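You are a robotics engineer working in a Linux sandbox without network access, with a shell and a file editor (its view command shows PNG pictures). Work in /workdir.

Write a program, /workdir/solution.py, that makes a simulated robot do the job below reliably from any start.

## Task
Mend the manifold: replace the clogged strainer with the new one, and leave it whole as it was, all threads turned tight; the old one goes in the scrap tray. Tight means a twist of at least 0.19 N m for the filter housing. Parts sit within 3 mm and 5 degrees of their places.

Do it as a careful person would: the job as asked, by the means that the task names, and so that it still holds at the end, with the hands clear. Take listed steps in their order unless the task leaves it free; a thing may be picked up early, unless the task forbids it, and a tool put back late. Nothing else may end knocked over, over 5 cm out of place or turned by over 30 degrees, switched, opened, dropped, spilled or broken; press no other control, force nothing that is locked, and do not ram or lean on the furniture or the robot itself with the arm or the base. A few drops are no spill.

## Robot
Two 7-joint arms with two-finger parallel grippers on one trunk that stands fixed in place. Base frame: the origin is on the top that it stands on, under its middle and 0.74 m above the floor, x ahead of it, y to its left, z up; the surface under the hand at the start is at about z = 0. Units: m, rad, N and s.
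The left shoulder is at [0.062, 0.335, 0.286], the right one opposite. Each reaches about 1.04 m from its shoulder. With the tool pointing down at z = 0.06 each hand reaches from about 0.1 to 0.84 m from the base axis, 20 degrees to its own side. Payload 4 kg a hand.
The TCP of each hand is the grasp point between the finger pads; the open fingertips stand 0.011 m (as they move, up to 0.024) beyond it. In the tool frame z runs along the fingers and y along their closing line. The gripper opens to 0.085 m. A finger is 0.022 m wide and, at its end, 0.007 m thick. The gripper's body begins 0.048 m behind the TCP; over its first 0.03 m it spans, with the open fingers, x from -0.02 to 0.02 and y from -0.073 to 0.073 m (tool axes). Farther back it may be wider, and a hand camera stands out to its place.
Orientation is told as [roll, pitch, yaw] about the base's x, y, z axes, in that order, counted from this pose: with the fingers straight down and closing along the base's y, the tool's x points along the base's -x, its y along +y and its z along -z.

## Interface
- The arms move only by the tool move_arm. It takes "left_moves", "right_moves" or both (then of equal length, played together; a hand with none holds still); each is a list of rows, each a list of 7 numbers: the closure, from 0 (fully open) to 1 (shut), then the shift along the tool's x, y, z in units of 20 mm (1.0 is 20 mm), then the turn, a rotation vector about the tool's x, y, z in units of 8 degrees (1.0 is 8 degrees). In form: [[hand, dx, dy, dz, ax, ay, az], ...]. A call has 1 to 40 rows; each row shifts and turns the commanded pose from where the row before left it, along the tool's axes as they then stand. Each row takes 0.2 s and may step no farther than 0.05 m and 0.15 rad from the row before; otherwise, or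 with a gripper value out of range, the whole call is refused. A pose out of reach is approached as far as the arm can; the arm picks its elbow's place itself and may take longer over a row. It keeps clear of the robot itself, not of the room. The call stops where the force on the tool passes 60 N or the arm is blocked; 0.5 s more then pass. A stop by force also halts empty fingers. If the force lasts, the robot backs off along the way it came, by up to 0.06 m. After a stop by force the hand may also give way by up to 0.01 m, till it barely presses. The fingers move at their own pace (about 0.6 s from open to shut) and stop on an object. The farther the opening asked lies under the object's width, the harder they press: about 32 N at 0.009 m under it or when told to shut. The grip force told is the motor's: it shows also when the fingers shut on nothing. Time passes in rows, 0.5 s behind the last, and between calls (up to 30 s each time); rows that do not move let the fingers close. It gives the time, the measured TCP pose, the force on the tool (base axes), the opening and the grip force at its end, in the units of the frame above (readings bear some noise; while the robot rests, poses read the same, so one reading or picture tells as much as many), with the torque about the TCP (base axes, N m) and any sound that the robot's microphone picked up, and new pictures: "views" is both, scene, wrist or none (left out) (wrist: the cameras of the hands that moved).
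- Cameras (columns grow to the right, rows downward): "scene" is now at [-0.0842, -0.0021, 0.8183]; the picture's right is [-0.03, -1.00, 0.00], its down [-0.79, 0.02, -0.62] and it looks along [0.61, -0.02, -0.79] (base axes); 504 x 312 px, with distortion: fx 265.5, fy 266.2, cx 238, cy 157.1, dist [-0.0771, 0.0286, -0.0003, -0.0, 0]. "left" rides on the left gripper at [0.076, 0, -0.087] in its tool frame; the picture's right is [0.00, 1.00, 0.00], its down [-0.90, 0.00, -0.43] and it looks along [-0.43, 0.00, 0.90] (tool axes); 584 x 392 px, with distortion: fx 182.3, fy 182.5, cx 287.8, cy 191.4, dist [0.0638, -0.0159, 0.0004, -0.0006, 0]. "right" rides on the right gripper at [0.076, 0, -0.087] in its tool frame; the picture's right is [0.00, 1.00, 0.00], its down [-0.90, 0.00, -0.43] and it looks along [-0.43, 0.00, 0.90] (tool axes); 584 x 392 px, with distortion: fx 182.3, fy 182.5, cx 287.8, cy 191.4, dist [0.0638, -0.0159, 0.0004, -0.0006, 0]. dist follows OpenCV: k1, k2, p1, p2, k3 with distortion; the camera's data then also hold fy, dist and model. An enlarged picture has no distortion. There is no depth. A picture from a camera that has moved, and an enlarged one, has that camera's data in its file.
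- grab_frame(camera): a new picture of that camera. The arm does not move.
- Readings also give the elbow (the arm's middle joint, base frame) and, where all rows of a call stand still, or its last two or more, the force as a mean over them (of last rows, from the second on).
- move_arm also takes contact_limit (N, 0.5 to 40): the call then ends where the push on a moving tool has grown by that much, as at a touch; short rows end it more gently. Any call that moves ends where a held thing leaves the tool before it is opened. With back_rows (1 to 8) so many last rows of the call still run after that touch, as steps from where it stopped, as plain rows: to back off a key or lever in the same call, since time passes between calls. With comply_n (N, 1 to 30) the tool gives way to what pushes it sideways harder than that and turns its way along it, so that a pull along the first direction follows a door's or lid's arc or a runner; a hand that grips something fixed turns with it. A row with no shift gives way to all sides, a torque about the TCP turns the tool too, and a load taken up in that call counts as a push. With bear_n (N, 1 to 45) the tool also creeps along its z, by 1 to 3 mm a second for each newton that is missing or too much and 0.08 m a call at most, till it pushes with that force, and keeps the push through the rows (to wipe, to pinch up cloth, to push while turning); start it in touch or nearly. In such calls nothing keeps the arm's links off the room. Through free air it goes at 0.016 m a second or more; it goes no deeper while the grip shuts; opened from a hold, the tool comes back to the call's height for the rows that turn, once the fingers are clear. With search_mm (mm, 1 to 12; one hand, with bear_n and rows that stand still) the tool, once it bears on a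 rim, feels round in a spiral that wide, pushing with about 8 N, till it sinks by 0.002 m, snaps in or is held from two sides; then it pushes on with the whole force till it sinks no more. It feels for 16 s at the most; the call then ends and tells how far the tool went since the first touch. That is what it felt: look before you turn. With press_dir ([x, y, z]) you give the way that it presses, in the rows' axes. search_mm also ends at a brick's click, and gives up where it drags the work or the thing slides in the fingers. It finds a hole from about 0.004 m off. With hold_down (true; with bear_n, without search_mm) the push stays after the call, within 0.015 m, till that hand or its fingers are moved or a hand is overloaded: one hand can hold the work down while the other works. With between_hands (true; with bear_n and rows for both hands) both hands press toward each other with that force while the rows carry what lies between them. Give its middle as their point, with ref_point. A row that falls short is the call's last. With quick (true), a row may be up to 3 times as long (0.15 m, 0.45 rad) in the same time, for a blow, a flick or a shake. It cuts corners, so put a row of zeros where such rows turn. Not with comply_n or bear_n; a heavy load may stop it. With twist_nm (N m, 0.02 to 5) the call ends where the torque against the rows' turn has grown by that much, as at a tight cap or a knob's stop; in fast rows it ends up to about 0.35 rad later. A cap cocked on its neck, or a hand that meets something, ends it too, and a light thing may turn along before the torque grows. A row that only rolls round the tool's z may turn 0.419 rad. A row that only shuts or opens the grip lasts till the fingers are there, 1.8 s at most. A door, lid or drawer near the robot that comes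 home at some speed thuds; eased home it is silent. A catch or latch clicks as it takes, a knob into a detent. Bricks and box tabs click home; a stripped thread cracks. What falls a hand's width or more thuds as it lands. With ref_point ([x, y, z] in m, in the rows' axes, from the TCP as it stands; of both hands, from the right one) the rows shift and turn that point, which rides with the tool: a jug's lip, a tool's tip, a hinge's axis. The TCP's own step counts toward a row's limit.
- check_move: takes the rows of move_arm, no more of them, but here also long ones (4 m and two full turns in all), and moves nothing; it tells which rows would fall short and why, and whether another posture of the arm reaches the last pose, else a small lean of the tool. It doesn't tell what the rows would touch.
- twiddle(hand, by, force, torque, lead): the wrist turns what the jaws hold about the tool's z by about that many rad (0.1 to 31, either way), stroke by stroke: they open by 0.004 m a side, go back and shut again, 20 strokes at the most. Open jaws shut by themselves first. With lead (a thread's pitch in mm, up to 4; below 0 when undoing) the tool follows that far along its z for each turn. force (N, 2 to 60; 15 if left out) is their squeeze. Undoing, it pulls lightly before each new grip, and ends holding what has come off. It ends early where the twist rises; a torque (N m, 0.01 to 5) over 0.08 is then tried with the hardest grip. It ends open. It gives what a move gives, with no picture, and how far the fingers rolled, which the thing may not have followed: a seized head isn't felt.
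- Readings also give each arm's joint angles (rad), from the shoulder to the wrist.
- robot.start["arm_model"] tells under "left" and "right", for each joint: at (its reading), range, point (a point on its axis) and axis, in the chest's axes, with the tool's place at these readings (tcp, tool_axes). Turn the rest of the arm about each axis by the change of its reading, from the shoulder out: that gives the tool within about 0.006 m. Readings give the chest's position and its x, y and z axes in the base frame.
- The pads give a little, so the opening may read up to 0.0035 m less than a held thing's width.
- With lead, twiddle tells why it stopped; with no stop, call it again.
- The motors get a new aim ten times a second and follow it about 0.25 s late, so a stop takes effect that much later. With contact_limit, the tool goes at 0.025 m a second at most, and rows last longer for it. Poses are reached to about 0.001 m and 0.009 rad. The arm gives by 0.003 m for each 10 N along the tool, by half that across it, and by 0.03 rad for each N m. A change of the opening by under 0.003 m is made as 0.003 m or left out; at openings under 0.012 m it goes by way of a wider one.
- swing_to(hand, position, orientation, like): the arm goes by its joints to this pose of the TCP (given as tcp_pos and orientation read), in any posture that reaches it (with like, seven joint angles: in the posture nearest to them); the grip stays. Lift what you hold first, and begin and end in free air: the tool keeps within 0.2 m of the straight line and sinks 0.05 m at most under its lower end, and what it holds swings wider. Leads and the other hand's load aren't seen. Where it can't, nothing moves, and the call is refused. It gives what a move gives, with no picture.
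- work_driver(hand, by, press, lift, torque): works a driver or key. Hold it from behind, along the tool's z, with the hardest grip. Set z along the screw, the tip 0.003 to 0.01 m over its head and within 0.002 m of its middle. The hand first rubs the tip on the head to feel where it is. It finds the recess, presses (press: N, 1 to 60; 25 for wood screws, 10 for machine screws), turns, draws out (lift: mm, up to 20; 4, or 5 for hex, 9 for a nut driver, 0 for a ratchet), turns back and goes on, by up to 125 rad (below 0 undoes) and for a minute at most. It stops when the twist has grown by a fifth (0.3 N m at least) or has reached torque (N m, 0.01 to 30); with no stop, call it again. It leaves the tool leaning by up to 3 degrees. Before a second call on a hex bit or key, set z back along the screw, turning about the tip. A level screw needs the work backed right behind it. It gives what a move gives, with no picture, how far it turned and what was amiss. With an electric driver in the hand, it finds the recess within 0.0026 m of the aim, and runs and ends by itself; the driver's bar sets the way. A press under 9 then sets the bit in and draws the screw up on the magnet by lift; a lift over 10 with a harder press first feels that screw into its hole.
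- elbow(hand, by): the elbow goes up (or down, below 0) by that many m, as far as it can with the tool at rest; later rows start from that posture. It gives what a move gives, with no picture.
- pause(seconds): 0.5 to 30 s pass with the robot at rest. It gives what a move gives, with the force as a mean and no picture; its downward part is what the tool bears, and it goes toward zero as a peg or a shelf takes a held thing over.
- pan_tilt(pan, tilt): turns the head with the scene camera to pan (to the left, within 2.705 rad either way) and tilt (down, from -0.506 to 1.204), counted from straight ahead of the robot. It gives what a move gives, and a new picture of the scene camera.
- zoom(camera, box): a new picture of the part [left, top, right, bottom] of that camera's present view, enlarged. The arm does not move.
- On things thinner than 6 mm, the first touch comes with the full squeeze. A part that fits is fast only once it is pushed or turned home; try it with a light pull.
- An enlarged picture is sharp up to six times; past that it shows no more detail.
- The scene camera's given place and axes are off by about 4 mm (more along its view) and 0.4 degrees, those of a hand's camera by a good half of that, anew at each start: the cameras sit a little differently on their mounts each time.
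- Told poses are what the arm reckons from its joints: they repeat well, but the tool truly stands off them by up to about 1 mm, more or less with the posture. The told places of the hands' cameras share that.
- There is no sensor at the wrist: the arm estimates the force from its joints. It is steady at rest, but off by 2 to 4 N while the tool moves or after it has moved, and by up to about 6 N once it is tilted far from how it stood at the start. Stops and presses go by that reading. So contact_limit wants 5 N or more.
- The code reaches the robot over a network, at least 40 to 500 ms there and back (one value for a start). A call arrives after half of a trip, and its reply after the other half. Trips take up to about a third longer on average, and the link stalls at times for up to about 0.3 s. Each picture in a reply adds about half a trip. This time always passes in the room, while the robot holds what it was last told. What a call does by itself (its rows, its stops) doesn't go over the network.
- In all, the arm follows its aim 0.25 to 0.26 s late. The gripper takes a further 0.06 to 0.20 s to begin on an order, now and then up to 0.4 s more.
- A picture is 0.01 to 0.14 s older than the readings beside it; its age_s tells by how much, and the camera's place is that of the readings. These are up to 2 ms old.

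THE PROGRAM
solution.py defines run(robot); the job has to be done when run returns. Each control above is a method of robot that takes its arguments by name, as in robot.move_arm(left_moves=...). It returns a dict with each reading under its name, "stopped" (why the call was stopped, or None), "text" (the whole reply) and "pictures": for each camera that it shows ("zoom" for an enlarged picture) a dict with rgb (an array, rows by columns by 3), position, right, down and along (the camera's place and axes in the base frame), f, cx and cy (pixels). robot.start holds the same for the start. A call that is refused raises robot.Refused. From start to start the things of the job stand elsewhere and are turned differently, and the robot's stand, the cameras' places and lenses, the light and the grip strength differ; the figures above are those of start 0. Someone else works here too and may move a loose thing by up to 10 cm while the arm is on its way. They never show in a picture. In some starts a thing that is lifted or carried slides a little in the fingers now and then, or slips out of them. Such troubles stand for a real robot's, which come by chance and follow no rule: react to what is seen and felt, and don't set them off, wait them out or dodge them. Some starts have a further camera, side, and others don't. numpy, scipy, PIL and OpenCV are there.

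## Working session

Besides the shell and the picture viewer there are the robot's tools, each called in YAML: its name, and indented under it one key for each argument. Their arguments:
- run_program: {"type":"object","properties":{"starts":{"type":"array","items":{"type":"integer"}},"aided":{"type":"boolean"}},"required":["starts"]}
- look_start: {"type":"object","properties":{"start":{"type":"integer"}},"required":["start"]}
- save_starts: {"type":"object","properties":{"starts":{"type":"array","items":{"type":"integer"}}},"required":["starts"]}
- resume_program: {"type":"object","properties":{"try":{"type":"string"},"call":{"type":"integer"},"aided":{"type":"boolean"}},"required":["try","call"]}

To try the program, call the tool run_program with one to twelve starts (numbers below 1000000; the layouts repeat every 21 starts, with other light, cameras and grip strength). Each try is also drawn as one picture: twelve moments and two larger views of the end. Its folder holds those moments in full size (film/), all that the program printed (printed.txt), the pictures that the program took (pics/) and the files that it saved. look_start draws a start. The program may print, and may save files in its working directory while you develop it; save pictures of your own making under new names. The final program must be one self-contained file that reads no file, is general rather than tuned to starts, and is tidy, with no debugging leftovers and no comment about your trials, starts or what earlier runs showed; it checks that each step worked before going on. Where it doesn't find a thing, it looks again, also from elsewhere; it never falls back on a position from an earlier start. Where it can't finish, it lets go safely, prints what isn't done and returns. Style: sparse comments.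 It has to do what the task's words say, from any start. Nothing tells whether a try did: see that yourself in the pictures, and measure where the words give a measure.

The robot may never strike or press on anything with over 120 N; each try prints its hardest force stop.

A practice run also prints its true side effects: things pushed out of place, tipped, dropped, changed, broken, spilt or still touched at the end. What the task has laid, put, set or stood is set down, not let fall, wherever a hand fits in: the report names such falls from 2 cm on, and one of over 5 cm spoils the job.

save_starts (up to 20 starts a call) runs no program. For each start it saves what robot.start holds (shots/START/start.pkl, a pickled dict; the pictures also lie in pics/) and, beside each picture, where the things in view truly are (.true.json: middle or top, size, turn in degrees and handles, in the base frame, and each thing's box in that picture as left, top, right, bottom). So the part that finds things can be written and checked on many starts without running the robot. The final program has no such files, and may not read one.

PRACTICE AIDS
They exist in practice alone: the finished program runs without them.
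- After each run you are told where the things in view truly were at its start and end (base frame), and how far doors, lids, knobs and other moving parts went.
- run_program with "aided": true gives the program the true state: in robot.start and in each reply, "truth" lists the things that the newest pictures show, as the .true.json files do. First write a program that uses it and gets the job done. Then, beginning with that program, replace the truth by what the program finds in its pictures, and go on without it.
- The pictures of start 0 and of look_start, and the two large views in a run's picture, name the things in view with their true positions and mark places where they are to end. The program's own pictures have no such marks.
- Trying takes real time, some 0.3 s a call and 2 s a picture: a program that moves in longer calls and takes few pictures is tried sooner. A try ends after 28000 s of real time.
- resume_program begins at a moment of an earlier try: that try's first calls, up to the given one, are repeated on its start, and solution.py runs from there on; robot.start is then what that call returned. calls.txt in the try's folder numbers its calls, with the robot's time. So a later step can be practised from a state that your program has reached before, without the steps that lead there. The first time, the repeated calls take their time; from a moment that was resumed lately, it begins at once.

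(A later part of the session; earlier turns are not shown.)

```bash
cd /workdir && sed -n 480,900p dev/main.py
```

```text
            if length(self.pos - pos) < slack and length(self.angles - angles) < 10 * slack:
                return
        raise Mishap(f'the {self.name} hand did not get to its place')

    def feel(self, pos, force=6, step=0.003):
        """Heads for a place and tells whether it met something. A stop counts once it repeats."""
        last = self.pos
        for attempt in range(8):
            if not self.glide(pos, self.aim_angles, step, contact_limit=force):
                return False
            if attempt and length(self.pos - last) < 0.001:
                break
            last = self.pos
        return True

    def screw(self, angle, turn=0.14, **options):
        return self.glide(self.aim + UP * THREAD_LEAD * angle, self.aim_angles + UP * angle, turn=turn, **options)

    def tug(self, rise=0.003):
        """Pulls lightly and tells whether the held part came along; if not, it slackens again."""
        before = self.pos[2]
        self.glide(self.aim + UP * rise, self.aim_angles, 0.001)
        if self.pos[2] > before + 0.55 * rise:
            return True
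        self.glide(self.aim - UP * rise, self.aim_angles, 0.001)
        return False

    def settle(self, error, within=0.0006):
        """Nudges the hand until error() is as small as the arm can make it."""
        for _ in range(4):
            if length(error()) < within:
                break
            self.move(self.aim + error())

    def jaws(self, opening):
        self.closure = float(np.clip(1 - opening / FULL_OPENING, 0, 1))
        self.play([[0] * 6])

    def clamp(self, part, width):
        self.jaws(0)
        if abs(self.opening - width) > 0.006:
            raise Mishap(f'the fingers missed the {part.name}')
        self.part, self.load_width = part, self.opening
        self.hold(part.centre, part.axis)

    def hold(self, centre, axis):
        """Notes how the part sits in the hand; the pads centre it and square it up."""
        axis = self.axes.T @ axis
        self.load_centre = self.axes.T @ (centre - self.pos) * [1, 0, 1]
        self.load_axes = frame_along(unit(axis * ([1, 0, 1] if abs(axis[1]) < 0.7 else [0, 1, 0])))
        self.follow_load()

    def follow_load(self):
        self.part.centre, self.part.axes = self.pos + self.axes @ self.load_centre, self.axes @ self.load_axes

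    def let_go(self, margin=0.022):
        self.part = None
        self.jaws(self.load_width + margin)

    def withdraw(self):
        if self.aim[2] < TRAVEL_Z - 0.005:
            if self.axes[2, 2] > -0.99:
                self.move(self.aim - self.axes[:, 2] * 0.055, step=0.012)
            self.move(at(self.aim, max(TRAVEL_Z, self.aim[2])), step=0.02)

    def hover(self, point, z=TRAVEL_Z, yaw=0.0):
        self.withdraw()
        if length(at(point, z) - self.aim) > 0.003 or length(UP * yaw - self.aim_angles) > 0.03:
            self.move(at(point, z), UP * yaw)

    def park(self):
        self.hover((0.47, 0.36 * self.side), 0.3)

    def look(self, point, radius):
        """An enlarged picture of what lies within the radius of a point, with the fingers masked."""
        height, width = self.camera['rgb'].shape[:2]
        seen = self.camera_axes.T @ (self.axes.T @ (point - self.pos) - self.camera_place)
        depth = max(seen[2], 0.03)
        half = np.clip(self.camera['f'] * radius / depth / height, 0.07, 0.5) * np.array([width, height])
        middle = [self.camera['cx'], self.camera['cy']] + self.camera['f'] * seen[:2] / depth
        middle = np.clip(middle, half, [width, height] - half)
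        reply = self.link('zoom', camera=self.name, box=[int(v) for v in (*(middle - half), *(middle + half))])
        view = View(reply['pictures']['zoom'], self.board, self.mount_error)
        for side in (1, -1):
            fingers = finger_points(self.opening - 0.0006, side) * [1.1, 1, 1] + 0.001 * UP
            view.hide(self.pos + fingers @ self.axes.T)
        return view


# ---------------------------------------------------------------- the job

class Job:
    def __init__(self, robot):
        self.link = Link(robot)
        self.hands = [Hand(self.link, 'left'), Hand(self.link, 'right')]
        strainer = [(0.0128, -0.0275), (0.0128, -0.019), (0.0124, -0.0189),
                    (0.0124, 0.0189), (0.0128, 0.019), (0.0128, 0.0275)]
        housing = [(0.0235, -0.0477), (0.0235, -0.003), (0.0242, -0.002), (0.0242, 0.044), (0.0214, 0.048)]
        retainer = [(0.012, -0.008), (0.012, 0.0064), (0.0108, 0.008)]
        self.housing = Part('housing', 'black', housing, 0.041, BLOCK_Z)
        self.retainer = Part('retainer', 'red', retainer, 0.0135, STRAINER_TOP_Z)
        self.old = Part('clogged strainer', 'beige', strainer, 0.025, BOSS_Z, reversible=True)
        self.new = Part('new strainer', 'blue', strainer, 0.025, BOSS_Z, reversible=True)
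        self.parts = [self.housing, self.retainer, self.old, self.new]
        self.plate = Shape('manifold', 'teal', box((-0.0545, 0.0545), (-0.075, 0.075), (-0.001, -0.0003)), 0.0165)
        self.tray = Shape('scrap tray', 'yellow', box((-0.05, 0.05), (-0.065, 0.065), (-0.004, 0)), 0.013)
        self.room = None

    # ---- finding things

    def use(self, hand):
        for other in self.hands:
            if other is not hand:
                other.park()
        return hand

    def hand_for(self, point):
        """The hand on that side; at the manifold, the one on the tray's side."""
        near_tray = np.sign(self.tray.centre[1] - self.plate.centre[1]) if self.tray.centre is not None else -1
        return self.use(self.hands[0] if point[1] - self.plate.centre[1] + 0.025 * near_tray > 0 else self.hands[1])

    def overviews(self, hands):
        for x, y in LOOKOUTS:
            for hand in hands:
                self.use(hand).hover((x, y * hand.side), 0.32)
                yield hand, hand.look(at(hand.pos, BOARD_Z), 0.27)

    def sight(self, view, shape, z):
        """Finds the plate or the tray, both oblong, from scratch."""
        for point, outline, mask in view.patches(shape, z, (0.025, 0.25)):
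            whole = mask[1:-1, 1:-1].sum() == mask.sum()
            if whole and point[0] > LEAFLET_X and 0.5 < cv2.contourArea(outline) / shape.area < 1.8:
                middle, sides, degrees = cv2.minAreaRect(outline)
                yaw = wrap(2 * np.radians(degrees + 90 * (sides[0] > sides[1]))) / 2
                shape.axes, shape.centre = spin(UP * yaw), at(middle, z)
                return True
        return False

    def survey(self):
        bare = np.zeros(GRID.shape[:2], bool)
        for hand in self.hands:
            for _, view in self.overviews([hand]):
                bare |= view.bare_board()
                if self.sight(view, self.plate, PLATE_Z):
                    hand.board = view.board
                    if self.calibrate(hand):
                        break
            else:
                raise Unfinished('the manifold was not found')
        self.room = cv2.distanceTransform(bare.astype(np.uint8), cv2.DIST_L2, 5) * 0.002
        for part in (self.housing, self.retainer, self.old):
            part.put(at(self.plate.centre, part.seat_z + part.half), UP)
        self.find_tray()
        self.locate(self.new)

    def calibrate(self, hand):
        """Learns how the camera sits on the hand from views of the manifold from opposite sides."""
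        views = []

        def model(x):
            axes, centre = spin(UP * x[8]) @ self.plate.axes, self.plate.centre + at(x[6:], 0)
            for view in views:
                view.correct(x[:6])
                yield view, self.plate, axes, centre
                yield view, self.housing, np.eye(3), at(centre, BLOCK_Z + self.housing.half)

        for z, turn in ((0.29, 0), (0.21, 0), (0.21, 1), (0.29, 1)):
            hand.hover(self.plate.centre, z, turn * np.pi * hand.side)
            views.append(hand.look(at(self.plate.centre, 0.105), 0.078))
            x, quality = refine(model, [0.003] * 3 + [0.005] * 3 + [0.01, 0.01, 0.1])
            if quality < 0.5:
                hand.mount_error = np.zeros(6)
                return False
            hand.mount_error = x[:6]
            self.plate.axes, self.plate.centre = spin(UP * x[8]) @ self.plate.axes, self.plate.centre + at(x[6:], 0)
        return True

    def find_tray(self):
        if not any(self.sight(view, self.tray, TRAY_RIM_Z) for _, view in self.overviews(self.hands[::-1])):
            raise Unfinished('the scrap tray was not found')

    def track_manifold(self, hand):
        plate, view = self.plate, hand.look(self.plate.centre, 0.075)

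        def model(x):
            # The plate's rounded edges make it look wider or narrower with the light.
            yield view, plate, spin(UP * x[2]) @ plate.axes * [1, 1 + x[3], 1], plate.centre + at(x, 0)

        x, quality = refine(model, (0.005, 0.005, 0.05, 0.01))
        if quality < 0.45:
            raise Mishap('the manifold is not in clear view')
        plate.axes, plate.centre = spin(UP * x[2]) @ plate.axes, plate.centre + at(x, 0)

    def confirm(self, hand, part, rise=0.0):
        """Refines the part's place from where the hand is, if it is about as expected."""
        view = hand.look(part.centre, part.size + 0.012)
        axes, centre, quality = fit_pose([view], part, part.axes, part.centre,
                                         (0.01, 0.01, rise), (0, 0, 0 if part.standing else 0.2))
        if quality < (0.6 if part.standing and part is not self.old else 0.42) or length(centre - part.centre) > 0.015:
            return False
        part.axes, part.centre = axes, centre
        return True

    def study(self, part, guess):
        """Measures the whole pose of the part near a point, from two sides."""
        hand = self.hand_for(guess)
        views, patches = [], []
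        for dx, dy in ((0, 0.05), (0.03, -0.05)):
            hand.hover(hand.lookout(guess + [dx, dy, 0]))
            patch = self.part_patch(hand.look(guess, 0.13), part, guess)
            if patch:
                guess = patch[0]
                view = hand.look(guess, 1.5 * max(part.size, np.linalg.norm(patch[1] - guess[:2], axis=1).max()))
                patch = self.part_patch(view, part, guess)
            if not patch:
                return False
            views.append(view)
            patches.append(patch)
        axes, centre, quality = any_pose(views, patches, part)
        cores = [view.nearest_patch(part, guess, (0.8,)) for view in views]
        if quality < 0.8 and all(cores):
            axes, centre, quality = max((axes, centre, quality), any_pose(views, cores, part), key=lambda fit: fit[2])
        axis = axes[:, 2]
        foot = centre[2] - part.extent(axis)
        supports = [self.plate, *self.others(part)]
        afloat = foot > TRAY_RIM_Z + 0.006 and all(length((centre - other.centre)[:2]) > 0.07 for other in supports)
        if quality < (0.5 if part is self.old else 0.55) or foot < -0.006 or afloat:
            return False
        if abs(axis[2]) > 0.85 and part is not self.housing:
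            axis = axis * np.sign(axis[2])
            if part is self.retainer and all(v.shows_bore(centre + axis * part.half, axis, part.radius) for v in views):
                axis = -axis
        # With nothing near to lean on, it stands or lies flat on the board.
        in_the_open = self.room_at(centre)[0] > part.size and abs(foot - BOARD_Z) < 0.008
        flat = unit(axis * (UP if abs(axis[2]) > 0.7 else 1 - UP))
        part.put(centre, flat if in_the_open or flat @ axis > 0.9988 else axis)
        levels = [0, BOARD_Z, TRAY_FLOOR_Z, PLATE_Z, BLOCK_Z, THREAD_START_Z, BOSS_Z, STRAINER_TOP_Z]
        rest = BOARD_Z if in_the_open else min(levels, key=lambda z: abs(z - part.foot))
        if in_the_open or abs(rest - part.foot) < 0.003:
            part.centre[2] += rest - part.foot
        return True

    def part_patch(self, view, part, guess):
        if part is self.old and not self.near_post(guess, 0.045):
            view.hide(self.plate.centre + box((-0.03, 0.03), (-0.05, 0.05), (0, BLOCK_Z - PLATE_Z)) @ self.plate.axes.T)
        return view.nearest_patch(part, guess)

    def others(self, part):
        return [other for other in self.parts if other is not part and other.centre is not None]

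    def near_post(self, point, within=0.012):
        return length((point - self.plate.centre)[:2]) < within

    def on_post(self, part):
        return part.centre is not None and self.near_post(part.centre) and part.foot > BLOCK_Z - 0.005

    def seen_at(self, part, centre, axis):
        hand = self.hand_for(centre)
        hand.hover(hand.lookout(centre - [0.01, 0, 0]))
        part.put(centre, axis)
        return self.confirm(hand, part)

    def locate(self, part):
        """Looks for the part where it was last, then around there, then all over the table."""
        low = BOARD_Z + part.radius
        if part.centre is not None:
            last = part.centre
            seated = at(self.plate.centre, part.seat_z + part.half)
            if self.near_post(last) and part is not self.housing and self.seen_at(part, seated, UP):
                return
            if self.study(part, at(last, seated[2] if self.near_post(last) else low)):
                return
        tried = []
        for _, view in self.overviews(self.hands if part.centre is None or part.centre[1] > 0 else self.hands[::-1]):
            for point, _, _ in view.patches(part, low)[:5]:
                within = LEAFLET_X - 0.06 < point[0] < 0.70 and abs(point[1]) < 0.40
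                if within and sum(length(point - other) < 0.02 for other in tried) < 2:
                    tried.append(point)
                    if self.study(part, point):
                        return
        part.centre = None
        raise Unfinished(f'the {part.name} was not found')

    # ---- room to work in

    def solids(self, but):
        def block(shape, x, y, half, top, is_round=False):
            return at(shape.centre + shape.axes @ [x, y, 0], top / 2), shape.axes, [*half, top / 2], is_round

        plate, tray = self.plate, self.tray
        solids = [block(plate, 0, 0, (0.066, 0.086), PLATE_Z), block(plate, 0, 0, (0.03, 0.05), BLOCK_Z),
                  block(plate, 0, 0, (0.011, 0.075), 0.057), block(plate, 0.03, 0, (0.014, 0.017), 0.063),
                  block(plate, 0, 0, (0.0185, 0.0185), BOSS_Z, True), block(plate, 0, 0, (0.006, 0.006), POST_Z, True),
                  block(tray, 0, 0, (0.05, 0.065), TRAY_FLOOR_Z)]
        for way in (1, -1):
            solids += [block(tray, way * 0.047, 0, (0.003, 0.065), TRAY_RIM_Z),
                       block(tray, 0, way * 0.062, (0.05, 0.003), TRAY_RIM_Z)]
            solids += [block(plate, x, way * 0.062, (0.008, 0.008), PEG_Z, True) for x in (-0.042, 0.042)]
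        # The leaflet leans back from its foot, and is behind whatever has rolled towards it.
        parts, face = [part for part in self.parts if part.centre is not None], LEAFLET_AXES[:, 0]
        front = min(LEAFLET_X * face[0], *(part.centre @ face - part.extent(part.axis, face) - 0.007 for part in parts))
        solids.append((LEAFLET_AXES @ [front - 0.1, 0, 0.03], LEAFLET_AXES, [0.1, 0.27, 0.17], False))
        return solids + [(part.centre, part.axes, [part.radius, part.radius, part.half], True)
                         for part in self.others(but)]

    def room_at(self, points):
        return map_coordinates(self.room, ((np.atleast_2d(points)[:, :2] - GRID[0, 0]) / 0.002).T, order=1)

    def free_spots(self, hand, part, near):
        """Bare spots of the board in the hand's reach, the roomy and near ones first."""
        spots = GRID[::5, ::5].reshape(-1, 2)
        room = self.room_at(spots)
        for other in self.others(part):
            room = np.minimum(room, np.linalg.norm(spots - other.centre[:2], axis=1) - other.size)
        beyond = np.abs((spots - self.tray.centre[:2]) @ self.tray.axes[:2, :2]) - [0.05, 0.065]
        room = np.minimum(room, beyond.max(1))
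        for spot in part.blocked:
            room = np.minimum(room, np.linalg.norm(spots - spot[:2], axis=1) + 0.01)
        other_side = (spots[:, 1] - self.plate.centre[1]) * np.sign(near[1] - self.plate.centre[1]) < 0.03
        order = np.argsort(0.12 * np.linalg.norm(spots - near[:2], axis=1) - np.minimum(room, 0.07) + other_side)
        spots = [spots[i] for i in order if room[i] > 0.04 and hand.reaches(spots[i])]
        if not spots:
            raise Unfinished(f'there is no room to set the {part.name} down')
        return spots

    # ---- handling parts

    def grips(self, hand, part):
        """Ways to take the part from above, as (cost, TCP, tool axes, width between the fingers)."""
        across = 2 * part.radius

        def grip(cost, point, bite, closing, approach, width):
            approach = unit(approach - closing * (approach @ closing))
            axes = np.column_stack([np.cross(closing, approach), closing, approach])
            return cost, point + approach * (bite - fingertip(width)), axes, width

        if abs(part.axis[2]) > 0.85:
            up = part.axis * np.sign(part.axis[2])
            for yaw in np.arange(0, 4.8, np.pi / 8):
                closing = unit(np.cross(up, level_towards(yaw * hand.side)))
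                for share in (1, 0.6):
                    yield grip(yaw / 5 + 8 * (1 - share), part.centre + up * part.half, part.bite * share,
                               closing, -up, across)
            return
        flat = level_towards(heading_of(part.axis))
        for way in (1, -1):
            for bite in (0.75 * part.radius, 0.45 * part.radius, 0.003, 0, -0.15 * part.radius):
                cost = 2 - 2.5 * bite / part.radius + 600 * max(0.003 - bite, 0)
                for roll in np.arange(-4, 5) * 0.14:
                    for along in (0, 0.5, -0.5):
                        yield grip(cost + 3 * abs(roll) + 3 * abs(along), part.centre + part.axis * along * part.half,
                                   bite, spin(part.axis * roll) @ np.cross(UP, flat) * way, -UP, across)
                if part.half < 0.03 and abs(part.axis[2]) < 0.3:
                    for aside in (0, 0.006, -0.006):
                        yield grip(cost + 1.5 + 80 * abs(aside), part.centre + np.cross(UP, flat) * aside, bite,
                                   part.axis * way, -UP, 2 * part.half)

    def leaning_grip(self, part, centre, axis, heading):
        """The grip from which a quarter turn brings the part's near end up."""
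        flat = level_towards(heading)
        half, height = part.extent(axis, flat), 2 * part.extent(axis)
        axes = tool_axes([0, LEAN, heading])
        # One corner of the fingertips clears the board now, the other one after the turn.
        forward, rise = max(0.001 - half, half - 0.045), max(0.003, height - 0.045)
        tips = centre + flat * (forward + 0.011 * np.cos(LEAN)) + UP * (rise - height / 2 + 0.011 * np.sin(LEAN))
        return tips - axes[:, 2] * fingertip(2 * part.radius), axes, 2 * part.radius

    def can_tip(self, hand, part, centre, axis, heading, spare=0.0):
        if not (abs(wrap(heading - hand.side * LEAN_HEADING)) < 0.33 and hand.reaches(centre + [spare, 0, 0])
                and (centre[1] - self.plate.centre[1]) * hand.side > 0 and self.room_at(centre)[0] > 0.033 + spare):
            return False
        tcp, axes, width = self.leaning_grip(part, centre, axis, heading)
        points, solids = hand_points(width + 0.02) + (tcp - centre) @ axes, self.solids(part)
        after = at(centre, BOARD_Z + part.extent(axis, level_towards(heading)))
        swung = after + points @ tool_axes([0, LEAN - np.pi / 2, heading]).T
        return gap(np.vstack([centre + points @ axes.T, swung]), solids) > 0.005 + spare

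    def best_grip(self, hand, part):
        solids, best = self.solids(part), (np.inf,)
        board = at(self.plate.centre - self.plate.axes[:, 0] * 0.04, 0), self.plate.axes, [0.17, 0.35, BOARD_Z], False
        for cost, tcp, axes, width in sorted(self.grips(hand, part), key=lambda grip: grip[0]):
            angles = hand.angles_of(axes)
            if angles is None or cost > best[0]:
                continue
            cost += 0.1 * abs(angles[2]) + 4 * sum(length(tcp - spot) < 0.008 for spot in part.blocked)
            for margin in (0.026, 0.016, 0.008, 0.005):
                points = tcp + np.vstack([hand_points(width + margin), hand_points(width)]) @ axes.T
                clear = gap(np.vstack([points - axes[:, 2] * back for back in (0, 0.02, 0.04)]), solids)
                low = points[points[:, 2] < PEG_Z + 0.002]
                cluttered = len(low) > 0 and self.room_at(low).min() < 0.002
                cramped = np.interp(clear, (-0.003, 0.0005, 0.004), (12, 1.5, 0))
                total = cost + 60 * (0.026 - margin) + cluttered + cramped
                if clear > -0.003 and gap(points, [board], 0) > 0.001 and total < best[0]:
                    best = total, tcp, axes, width, margin
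        if len(best) == 1:
            raise Crowded(part)
        return best[1:]

    def grasp(self, hand, part, tcp, axes, width, margin):
        """Goes to a grip, following the part if it has moved a little, and shuts the fingers."""
        angles, approach = hand.angles_of(axes), axes[:, 2]
        standoff = approach * ((tcp - part.centre) @ approach + part.extent(part.axis, approach) + 0.05)
        hand.hover(tcp - standoff, max(TRAVEL_Z, (tcp - standoff)[2]), angles[2])
        hand.jaws(width + margin)
        if abs(approach[2]) < 0.99:
            hand.move(angles=angles)
        for _ in range(3):
            hand.move(tcp - standoff, angles, step=0.02)
            before = part.centre
            if not self.confirm(hand, part):
                raise Mishap(f'the {part.name} is not where it was')
            tcp = tcp + part.centre - before
            if length(part.centre - before) < 0.003:
                break
        hand.move(tcp - standoff)
        if hand.feel(tcp, 8, 0.005) and length(hand.pos - tcp) > 0.003:
            part.blocked.append(tcp)
            raise Mishap(f'something is in the way of the fingers at the {part.name}')
        hand.settle(lambda: (tcp - hand.pos) * (1 - UP))
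        hand.clamp(part, width)
```

```bash
cd /workdir && sed -n 900,1311p dev/main.py
```

```text
    def pick(self, part, hand=None):
        """Takes the part from above and frees it from the post if it is on it."""
        hand = hand or self.hand_for(part.centre)
        on_post = self.on_post(part)
        if on_post and part is self.housing and part.foot < THREAD_START_Z + 0.002 and part.axis[2] > 0.998:
            self.unscrew(hand)
        else:
            self.grasp(hand, part, *self.best_grip(hand, part))
        if on_post and not self.draw_off(hand):
            raise Mishap(f'the {part.name} does not come off')
        return hand

    def draw_off(self, hand):
        """Draws the held part up off the post, or lets go of it if it sticks."""
        if hand.feel(hand.aim + UP * 0.012, 14):
            hand.let_go()
            return False
        hand.move(hand.aim + UP * max(STACK_TOP_Z + 0.01 - hand.part.foot, 0), step=0.012)
        return True

    def attitude(self, hand, axis):
        """The hand's angles that bring the held part's axis upright or level along the given one."""
        now = tool_axes(hand.aim_angles) @ hand.load_axes[:, 2]
        righted = axis if axis[2] else level_towards(heading_of(now))
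        swing = np.cross(now, righted)
        swing *= np.arctan2(length(swing), now @ righted) / (length(swing) + 1e-9)
        axes = spin(swing) @ tool_axes(hand.aim_angles)
        if not axis[2]:
            axes = spin(UP * (heading_of(axis) - heading_of(now))) @ axes
        angles = hand.angles_of(axes)
        if angles is None:
            raise Mishap(f'the {hand.name} wrist does not turn that far')
        return angles

    def check_hold(self, hand):
        """Tells whether the held part has slid in the fingers (None if unclear), and notes how it sits now."""
        part = hand.part
        view = hand.look(part.centre, part.size + 0.016)
        best = None, None, 0.7
        slides = [(0, along) for along in np.arange(0, part.bite + 0.004, 0.008)]
        for across, along in slides + [(0, -0.007), (0.007, 0), (-0.007, 0)]:
            fit = fit_pose([view], part, part.axes, part.centre + hand.axes @ [across, 0, along],
                           (0.004, 0.001, 0.004), (0, 0.06 if part in (self.housing, self.new) else 0, 0), hand.axes)
            if fit[2] > best[2]:
                best = *fit[:2], fit[2] + 0.04
            if fit[2] > 0.88:
                break
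        axes, centre, _ = best
        if axes is None:
            return None
        tilt = axes[:, 2] - part.axis
        across, _, along = hand.axes.T @ (centre - part.centre - tilt * part.half)
        slid = bool(abs(across) > 0.0012 or abs(along) > 0.0032 or length(tilt) > 0.045)
        if slid:
            hand.hold(centre, axes[:, 2])
        return slid

    def safe_height(self, hand, goal, angles):
        part, solids = hand.part, self.solids(hand.part)
        hull = turned([(r, z) for r in (0, part.radius) for z in np.linspace(-part.half, part.half, 5)], 8)
        points = np.vstack([hand_points(hand.opening), hand.load_centre + hull @ hand.load_axes.T])
        swept = np.vstack([at(hand.aim + (goal - hand.aim) * s, 0)
                           + points @ tool_axes(hand.aim_angles + (angles - hand.aim_angles) * s).T
                           for s in np.linspace(0, 1, 30)])
        z = max(hand.aim[2], goal[2])
        while z < 0.28 and gap(swept + UP * z, solids, PEG_Z - 0.01) < 0.018:
            z += 0.004
        return z

    def carry(self, hand, centre, axis, angles=None):
        """Takes the held part over what is in the way, to above a place. Returns the TCP that puts it there."""
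        def pose():
            attitude = self.attitude(hand, axis) if angles is None else angles
            return centre - tool_axes(attitude) @ hand.load_centre, attitude

        for _ in range(4):
            hand.move(at(hand.aim, self.safe_height(hand, *pose())), step=0.012)
            slid = self.check_hold(hand)
            if not slid:
                break
            if hand.bite < 0.4 * hand.part.bite and not self.near_post(hand.part.centre, 0.05):
                raise Mishap(f'the {hand.part.name} has slid to the fingertips')
        if slid is None:
            hand.move(hand.aim + UP * hand.part.bite, step=0.012)
        for _ in range(4):
            goal, attitude = pose()
            hand.move(at(goal, max(goal[2], hand.aim[2])), attitude, step=0.02, turn=0.1)
            if not self.check_hold(hand):
                break
        return pose()[0]

    def set_down(self, hand, spot, floor, axis, angles=None):
        part = hand.part
        centre = at(spot, floor + part.extent(axis))
        part.blocked.append(centre)
        goal = self.carry(hand, centre, axis, angles)
        hand.feel(goal - UP * 0.02, 6)
        if part.foot > floor + 0.006:
            self.check_hold(hand)
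        if part.foot > floor + 0.006 and len(part.blocked) < 5:
            raise Mishap(f'the {part.name} found no flat ground')
        hand.let_go(0.016)
        part.put(at(part.centre, centre[2]), axis)
        part.blocked.clear()
        hand.withdraw()

    def put_aside(self, hand, near):
        """Sets the held part down, standing or lying as it is, where there is room for the hand too."""
        part, solids = hand.part, self.solids(hand.part)
        axis = np.sign(part.axis[2]) * UP if abs(part.axis[2]) > 0.7 else level_towards(heading_of(part.axis))
        points = (hand_points(hand.opening + 0.016) - hand.load_centre) @ tool_axes(self.attitude(hand, axis)).T
        spot = max(self.free_spots(hand, part, near),
                   key=lambda spot: min(gap(at(spot, BOARD_Z + part.extent(axis)) + points, solids), 0.01))
        self.set_down(hand, spot, BOARD_Z, axis)

    def make_room(self, part):
        """Moves the loose part nearest to this one over to the other side of the board."""
        loose = [other for other in self.others(part)
                 if not self.on_post(other) and not self.in_tray(other) and length(other.centre - part.centre) < 0.3]
        if not loose:
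            raise Unfinished(f'there is no room to handle the {part.name}')
        other = min(loose, key=lambda other: length(other.centre - part.centre) - 3 * other.half)
        self.locate(other)
        away = np.sign(self.plate.centre[1] - part.centre[1])
        self.put_aside(self.pick(other), self.plate.centre + [0, 0.2 * away, 0])

    def stand_up(self, part):
        """Finds the part and turns it upright, a quarter turn at a time, on a free spot of the board."""
        self.locate(part)
        for _ in range(6):
            if part.standing:
                return
            hand = self.hand_for(part.centre)
            heading = hand.side * LEAN_HEADING
            upended = part.axis[2] < -0.85
            if part.reversible and part.axis @ level_towards(heading) < 0:
                part.put(part.centre, -part.axis)
            facing = heading if upended else heading_of(part.axis)
            square = abs(part.axis[2]) % 0.99 < 0.05 and abs(part.foot - BOARD_Z) < 0.002
            untried = all(length(spot - part.centre) > 0.003 for spot in part.blocked)
            if square and untried and self.can_tip(hand, part, part.centre, part.axis, facing):
                spot, axis = part.centre, level_towards(facing) if upended else UP
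                part.blocked.append(spot)
                self.grasp(hand, part, *self.leaning_grip(part, part.centre, part.axis, facing), 0.02)
                self.set_down(hand, spot, BOARD_Z, axis, np.array([0, LEAN - np.pi / 2, facing]))
            else:
                axis = -UP if upended else level_towards(heading)
                spots = (spot for spare in (0.008, 0.003) for spot in self.free_spots(hand, part, part.centre)
                         if self.can_tip(hand, part, at(spot, BOARD_Z + part.extent(axis)), axis, heading, spare))
                spot = next(spots, None)
                if spot is None:
                    raise Crowded(part)
                self.set_down(self.pick(part, hand), spot, BOARD_Z, axis)
            self.locate(part)
            if part.axis @ axis < -0.9 and not axis[2]:
                part.put(part.centre, -part.axis)
        raise Unfinished(f'the {part.name} would not stand')

    def slip_on(self, part, entry_z, rest_z):
        """Takes the standing part over the post and lowers it until it rests, still held."""
        hand = self.pick(part)
        self.carry(hand, at(self.plate.centre, STACK_TOP_Z + 0.015 + part.half), UP)
        self.track_manifold(hand)

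        def astray():
            return at(self.plate.centre - (part.centre - part.axis * part.half), 0)

        def lower(foot, step):
            return hand.feel(hand.aim + UP * (foot - part.foot), 6, step)

        hand.move(hand.aim + astray())
        touched = lower(entry_z + 0.005, 0.004)
        if not touched:
            self.check_hold(hand)
            hand.settle(astray, 0.0003)
            touched = lower(rest_z - 0.012, 0.002)
        on_z = rest_z + max(0.004, (entry_z - rest_z) / 2)
        if touched and on_z < part.foot < entry_z + 0.005:
            hand.play([[0] * 6] * 3, bear_n=8, search_mm=4)
            touched = lower(rest_z - 0.012, 0.002)
        if not touched or part.foot > on_z:
            raise Mishap(f'the {part.name} does not go on')
        return hand

    # ---- the thread

    def housing_grip(self):
        part = self.housing
        return part.centre + UP * (part.half - part.bite + fingertip(2 * part.radius))

    def grip_housing(self, hand, yaw):
        self.grasp(hand, self.housing, self.housing_grip(), tool_axes([0, 0, yaw]), 2 * self.housing.radius, 0.026)

    def wind_back(self, hand, yaw):
        """Lets go of the housing and turns the open fingers round it to a yaw."""
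        part = self.housing
        hand.let_go()
        part.put(at(self.plate.centre, max(part.centre[2], part.seat_z + part.half)), UP)
        tcp = self.housing_grip()
        hand.move(tcp, UP * yaw)
        hand.settle(lambda: tcp - hand.pos)

    def unscrew(self, hand):
        first, last = sorted((hand.side * 0.3, hand.side * (0.3 + np.pi)))
        self.grip_housing(hand, first)
        for _ in range(12):
            hand.screw(last - first)
            if self.housing.foot > THREAD_START_Z - 0.002 and hand.tug():
                return
            self.wind_back(hand, first)
            hand.clamp(self.housing, 2 * self.housing.radius)
        hand.let_go()
        raise Unfinished('the housing does not come off its thread')

    def snug(self, hand, yaw):
        """Turns the housing on in small steps, as far as its stop, and tells whether it is tight.

        One reading of the twist is rough, so means are compared: of the open hand and of the gripping one.
        """
        def twist(step):
            hand.glide(hand.aim, hand.aim_angles - UP * step)
            return hand.read('wrist_torque')[2]

        def turn_on():
            twists.append(twist(0.04) - idle)
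            return len(twists) > 2 and np.mean(twists[-2:]) > 2.2 * TIGHT_NM

        self.wind_back(hand, yaw)
        idle = np.mean([twist(0.1) for _ in range(12)])
        self.wind_back(hand, yaw)
        hand.clamp(self.housing, 2 * self.housing.radius)
        twists = []
        while not turn_on():
            if len(twists) >= 15 and np.mean(twists[-14:]) > TIGHT_NM:
                # A weak grip slides over the ribs rather than feel the stop, so the rest of the way is counted.
                for _ in range(12):
                    if turn_on():
                        break
                break
            if len(twists) >= 34 or len(twists) >= 12 and np.mean(twists[-6:]) < 0.3 * TIGHT_NM:
                return False
        return True

    def screw_down(self, hand):
        last, first = sorted((hand.side * 0.3, hand.side * (0.3 + np.pi)))
        for _ in range(16):
            self.wind_back(hand, first)
            hand.clamp(self.housing, 2 * self.housing.radius)
            stiff = hand.screw(last - first, turn=0.08, twist_nm=TIGHT_NM + 0.05)
            if (stiff or self.housing.foot < BLOCK_Z - 0.001) and self.snug(hand, first - 0.8):
                hand.let_go()
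                return
        hand.let_go()
        raise Mishap('the housing does not get tight')

    # ---- the steps

    def take_off(self, part):
        self.stand_up(part)
        if part.foot > BOARD_Z + 0.003 or self.room_at(part.centre)[0] < 0.03:
            hand = self.pick(part)
            self.put_aside(hand, self.plate.centre + [0, 0.01 * hand.side, 0])
            if not self.confirm(hand, part):
                raise Mishap(f'the {part.name} does not stand where it was set')

    def scrap(self, part):
        self.locate(part)
        hand = self.hand_for(self.tray.centre)
        if not hand.reaches(part.centre):
            self.put_aside(self.pick(part), self.tray.centre)
            self.locate(part)
        self.pick(part, self.use(hand))
        standing = part.standing

        def axis():
            # Down in the tray the fingers have room to open only along its length.
            yaw = hand.side * ((hand.side * heading_of(self.tray.axes[:, 0]) + 0.3) % np.pi - 0.3)
            return UP if standing else level_towards(heading_of(part.axis) + yaw - hand.angles[2])

        for _ in range(3):
            before = self.tray.centre
            self.carry(hand, at(before, 0.145) + [0.03, 0, 0], axis())
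            if not self.sight(hand.look(before, 0.17), self.tray, TRAY_RIM_Z):
                raise Mishap('the scrap tray is not where it was')
            if length(self.tray.centre - before) < 0.02:
                break
        self.set_down(hand, self.tray.centre, TRAY_FLOOR_Z, axis())
        if not self.confirm(hand, part):
            self.locate(part)
        if not self.in_tray(part):
            raise Mishap(f'the {part.name} is not in the tray')

    def in_tray(self, part):
        inside = np.abs((part.centre - self.tray.centre) @ self.tray.axes)[:2] < [0.042, 0.057]
        return inside.all() and part.foot < TRAY_FLOOR_Z + 0.006

    def seated(self, hand, part, within):
        hand.hover(self.plate.centre - [0.01, 0, 0])
        part.put(at(self.plate.centre, part.seat_z + part.half), UP)
        return (self.confirm(hand, part, 0.005) and self.near_post(part.centre, 0.004)
                and abs(part.foot - part.seat_z) < within)

    def fit_strainer(self, part):
        self.stand_up(part)
        if self.on_post(part) and part.foot > part.seat_z + 0.003:
            self.take_off(part)
        hand = self.hand_for(part.centre)
        if not self.on_post(part):
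            self.slip_on(part, POST_Z, part.seat_z).let_go()
        if not self.seated(hand, part, 0.003):
            raise Mishap(f'the {part.name} is not seated')

    def fit_retainer(self, part):
        self.stand_up(part)
        if self.on_post(part) and part.foot > part.seat_z + 0.004:
            self.take_off(part)
        hand = self.hand_for(part.centre)
        if not self.on_post(part):
            self.slip_on(part, POST_Z, part.seat_z + 0.0015).let_go()
        top = at(self.plate.centre, part.seat_z + 2 * part.half + fingertip(0))
        hand.hover(top)
        hand.jaws(0)
        hand.move(top + UP * 0.01, step=0.01)
        touched = hand.feel(top - UP * 0.008, 6, 0.002)
        for force in (22, 38):
            if touched and not self.snapped():
                hand.play([[0] * 6] * 8, bear_n=force)
        hand.withdraw()
        hand.jaws(0.06)
        if not self.seated(hand, part, 0.003 if self.snapped() else 0.001):
            raise Mishap(f'the {part.name} is not pressed home')

    def snapped(self):
        return self.link.sounds.rfind('snap') > self.link.sounds.rfind('pop')

    def fit_housing(self, part):
        self.stand_up(part)
        if self.on_post(part) and (part.foot > THREAD_START_Z + 0.002 or part.axis[2] < 0.998):
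            self.take_off(part)
        if self.on_post(part):
            hand = self.hand_for(part.centre)
            self.grip_housing(hand, 0)
        else:
            hand = self.slip_on(part, BOSS_Z, THREAD_START_Z)
        self.screw_down(hand)
        if not self.seated(hand, part, 0.003):
            self.take_off(part)
            raise Mishap(f'the {part.name} is tight but not down')

    def back_off(self):
        """Sets down whatever a hand holds and takes both hands clear."""
        for hand in self.hands:
            part = hand.part
            if part and (not self.on_post(part) or self.draw_off(hand)):
                self.put_aside(hand, part.centre)
            if hand.closure == 1:
                hand.jaws(max(hand.opening + 0.016, 0.04))
            hand.withdraw()

    def leave(self):
        for hand in self.hands:
            if hand.part:
                hand.feel(at(hand.aim, 0))
                hand.let_go()
            hand.park()

    def persist(self, step, *parts):
        trouble = None
        for _ in range(12):
            try:
                if trouble:
                    self.back_off()
                    self.link('pause', seconds=1.5)
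                if isinstance(trouble, Crowded):
                    self.make_room(trouble.part)
                return step(*parts)
            except (Mishap, np.linalg.LinAlgError, cv2.error) as mishap:
                trouble = mishap
                print(f'trying again: {mishap}')
        raise Unfinished('it kept going wrong')

    def mend(self):
        steps = [('find the parts', self.survey),
                 ('take off the housing', self.take_off, self.housing),
                 ('take off the retainer', self.take_off, self.retainer),
                 ('put the clogged strainer in the tray', self.scrap, self.old),
                 ('fit the new strainer', self.fit_strainer, self.new),
                 ('press the retainer home', self.fit_retainer, self.retainer),
                 ('screw the housing tight', self.fit_housing, self.housing)]
        undone = []
        for i, (name, *step) in enumerate(steps):
            try:
                self.persist(*step)
                print(f'done: {name}')
            except Unfinished as reason:
                print(f'could not {name}: {reason}')
                undone.append(name)
                if step[-1] is not self.old or self.on_post(self.old):
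                    undone += [later[0] for later in steps[i + 1:]]
                    break
        with suppress(Unfinished):
            self.persist(self.back_off)
        try:
            self.persist(self.leave)
        except Unfinished:
            undone.append('take the hands clear')
        print('not done: ' + '; '.join(undone) if undone else 'the manifold is mended')


def run(robot):
    Job(robot).mend()
```

```bash
cd /workdir && for d in runs/030_*; do echo "== $d"; grep "glide: twist\|snug" $d/log.txt | tail -7 | tr '\n' ';' | sed 's/glide: twist//g'; echo; done
```

```text
== runs/030_start70
1000.0  0.59 lag -0.002;1001.4  0.43 lag -0.005;1002.8  0.36 lag -0.007;1004.1  0.32 lag -0.005;1005.5  0.51 lag 0.007;1007.0  0.81 lag 0.008;1007.0 snug: True;
== runs/030_start71
 728.0  0.59 lag 0.008; 729.2  0.39 lag 0.004; 730.4  0.32 lag 0.006; 731.6  0.42 lag 0.002; 732.8  0.27 lag 0.002; 734.0  0.27 lag -0.002; 734.0 snug: True;
== runs/030_start72
 616.0  0.35 lag -0.002; 617.0  0.22 lag -0.006; 618.0  -0.05 lag -0.011; 619.1  0.08 lag -0.012; 620.1  0.43 lag -0.004; 621.1  0.71 lag 0.006; 621.1 snug: True;
== runs/030_start73
 560.6  0.27 lag 0.001; 561.6  0.19 lag -0.006; 562.6  0.14 lag -0.010; 563.6  0.24 lag 0.001; 564.6  0.55 lag 0.007; 565.6  0.54 lag 0.011; 565.6 snug: True;
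== runs/030_start74
 576.6  0.16 lag 0.005; 577.5  0.32 lag 0.008; 578.5  0.45 lag 0.008; 579.5  0.47 lag 0.010; 580.5  0.45 lag 0.013; 581.5  0.79 lag 0.018; 581.5 snug: True;
== runs/030_start75
 555.9  0.42 lag 0.008; 556.8  0.41 lag 0.007; 557.8  0.29 lag 0.006; 558.7  0.16 lag 0.001; 559.7  0.67 lag 0.011; 560.6  1.01 lag 0.000; 560.6 snug: True;
== runs/030_start76
 583.1  0.34 lag 0.009; 584.1  0.35 lag 0.005; 585.1  0.49 lag 0.005; 586.1  0.51 lag 0.012; 587.1  0.64 lag 0.010; 588.2  0.75 lag 0.010; 588.2 snug: True;
== runs/030_start77
 673.3  0.01 lag 0.008; 674.3  0.20 lag 0.015; 675.3  0.30 lag 0.019; 676.3  0.29 lag 0.013; 677.3  0.37 lag 0.000; 678.3  0.61 lag 0.007; 678.3 snug: True;
== runs/030_start78
 729.0  0.22 lag -0.007; 730.2  0.26 lag -0.003; 731.4  0.07 lag 0.002; 732.6  0.43 lag 0.009; 733.8  0.52 lag 0.010; 735.0  0.61 lag 0.006; 735.0 snug: True;
== runs/030_start79
 599.8  0.30 lag 0.001; 600.9  0.18 lag -0.004; 601.9  0.27 lag -0.004; 603.0  0.32 lag -0.003; 604.1  0.73 lag 0.005; 605.1  0.75 lag 0.006; 605.1 snug: True;
== runs/030_start80
 700.4  0.25 lag 0.004; 701.4  0.19 lag 0.005; 702.4  0.33 lag 0.009; 703.3  0.18 lag 0.006; 704.3  0.60 lag 0.015; 705.3  0.56 lag 0.014; 705.3 snug: True;
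== runs/030_start81
 606.8  0.28 lag 0.019; 607.8  0.31 lag 0.019; 608.7  0.37 lag 0.000; 609.7  0.36 lag -0.003; 610.7  0.39 lag -0.003; 611.7  0.65 lag 0.008; 611.7 snug: True;
```

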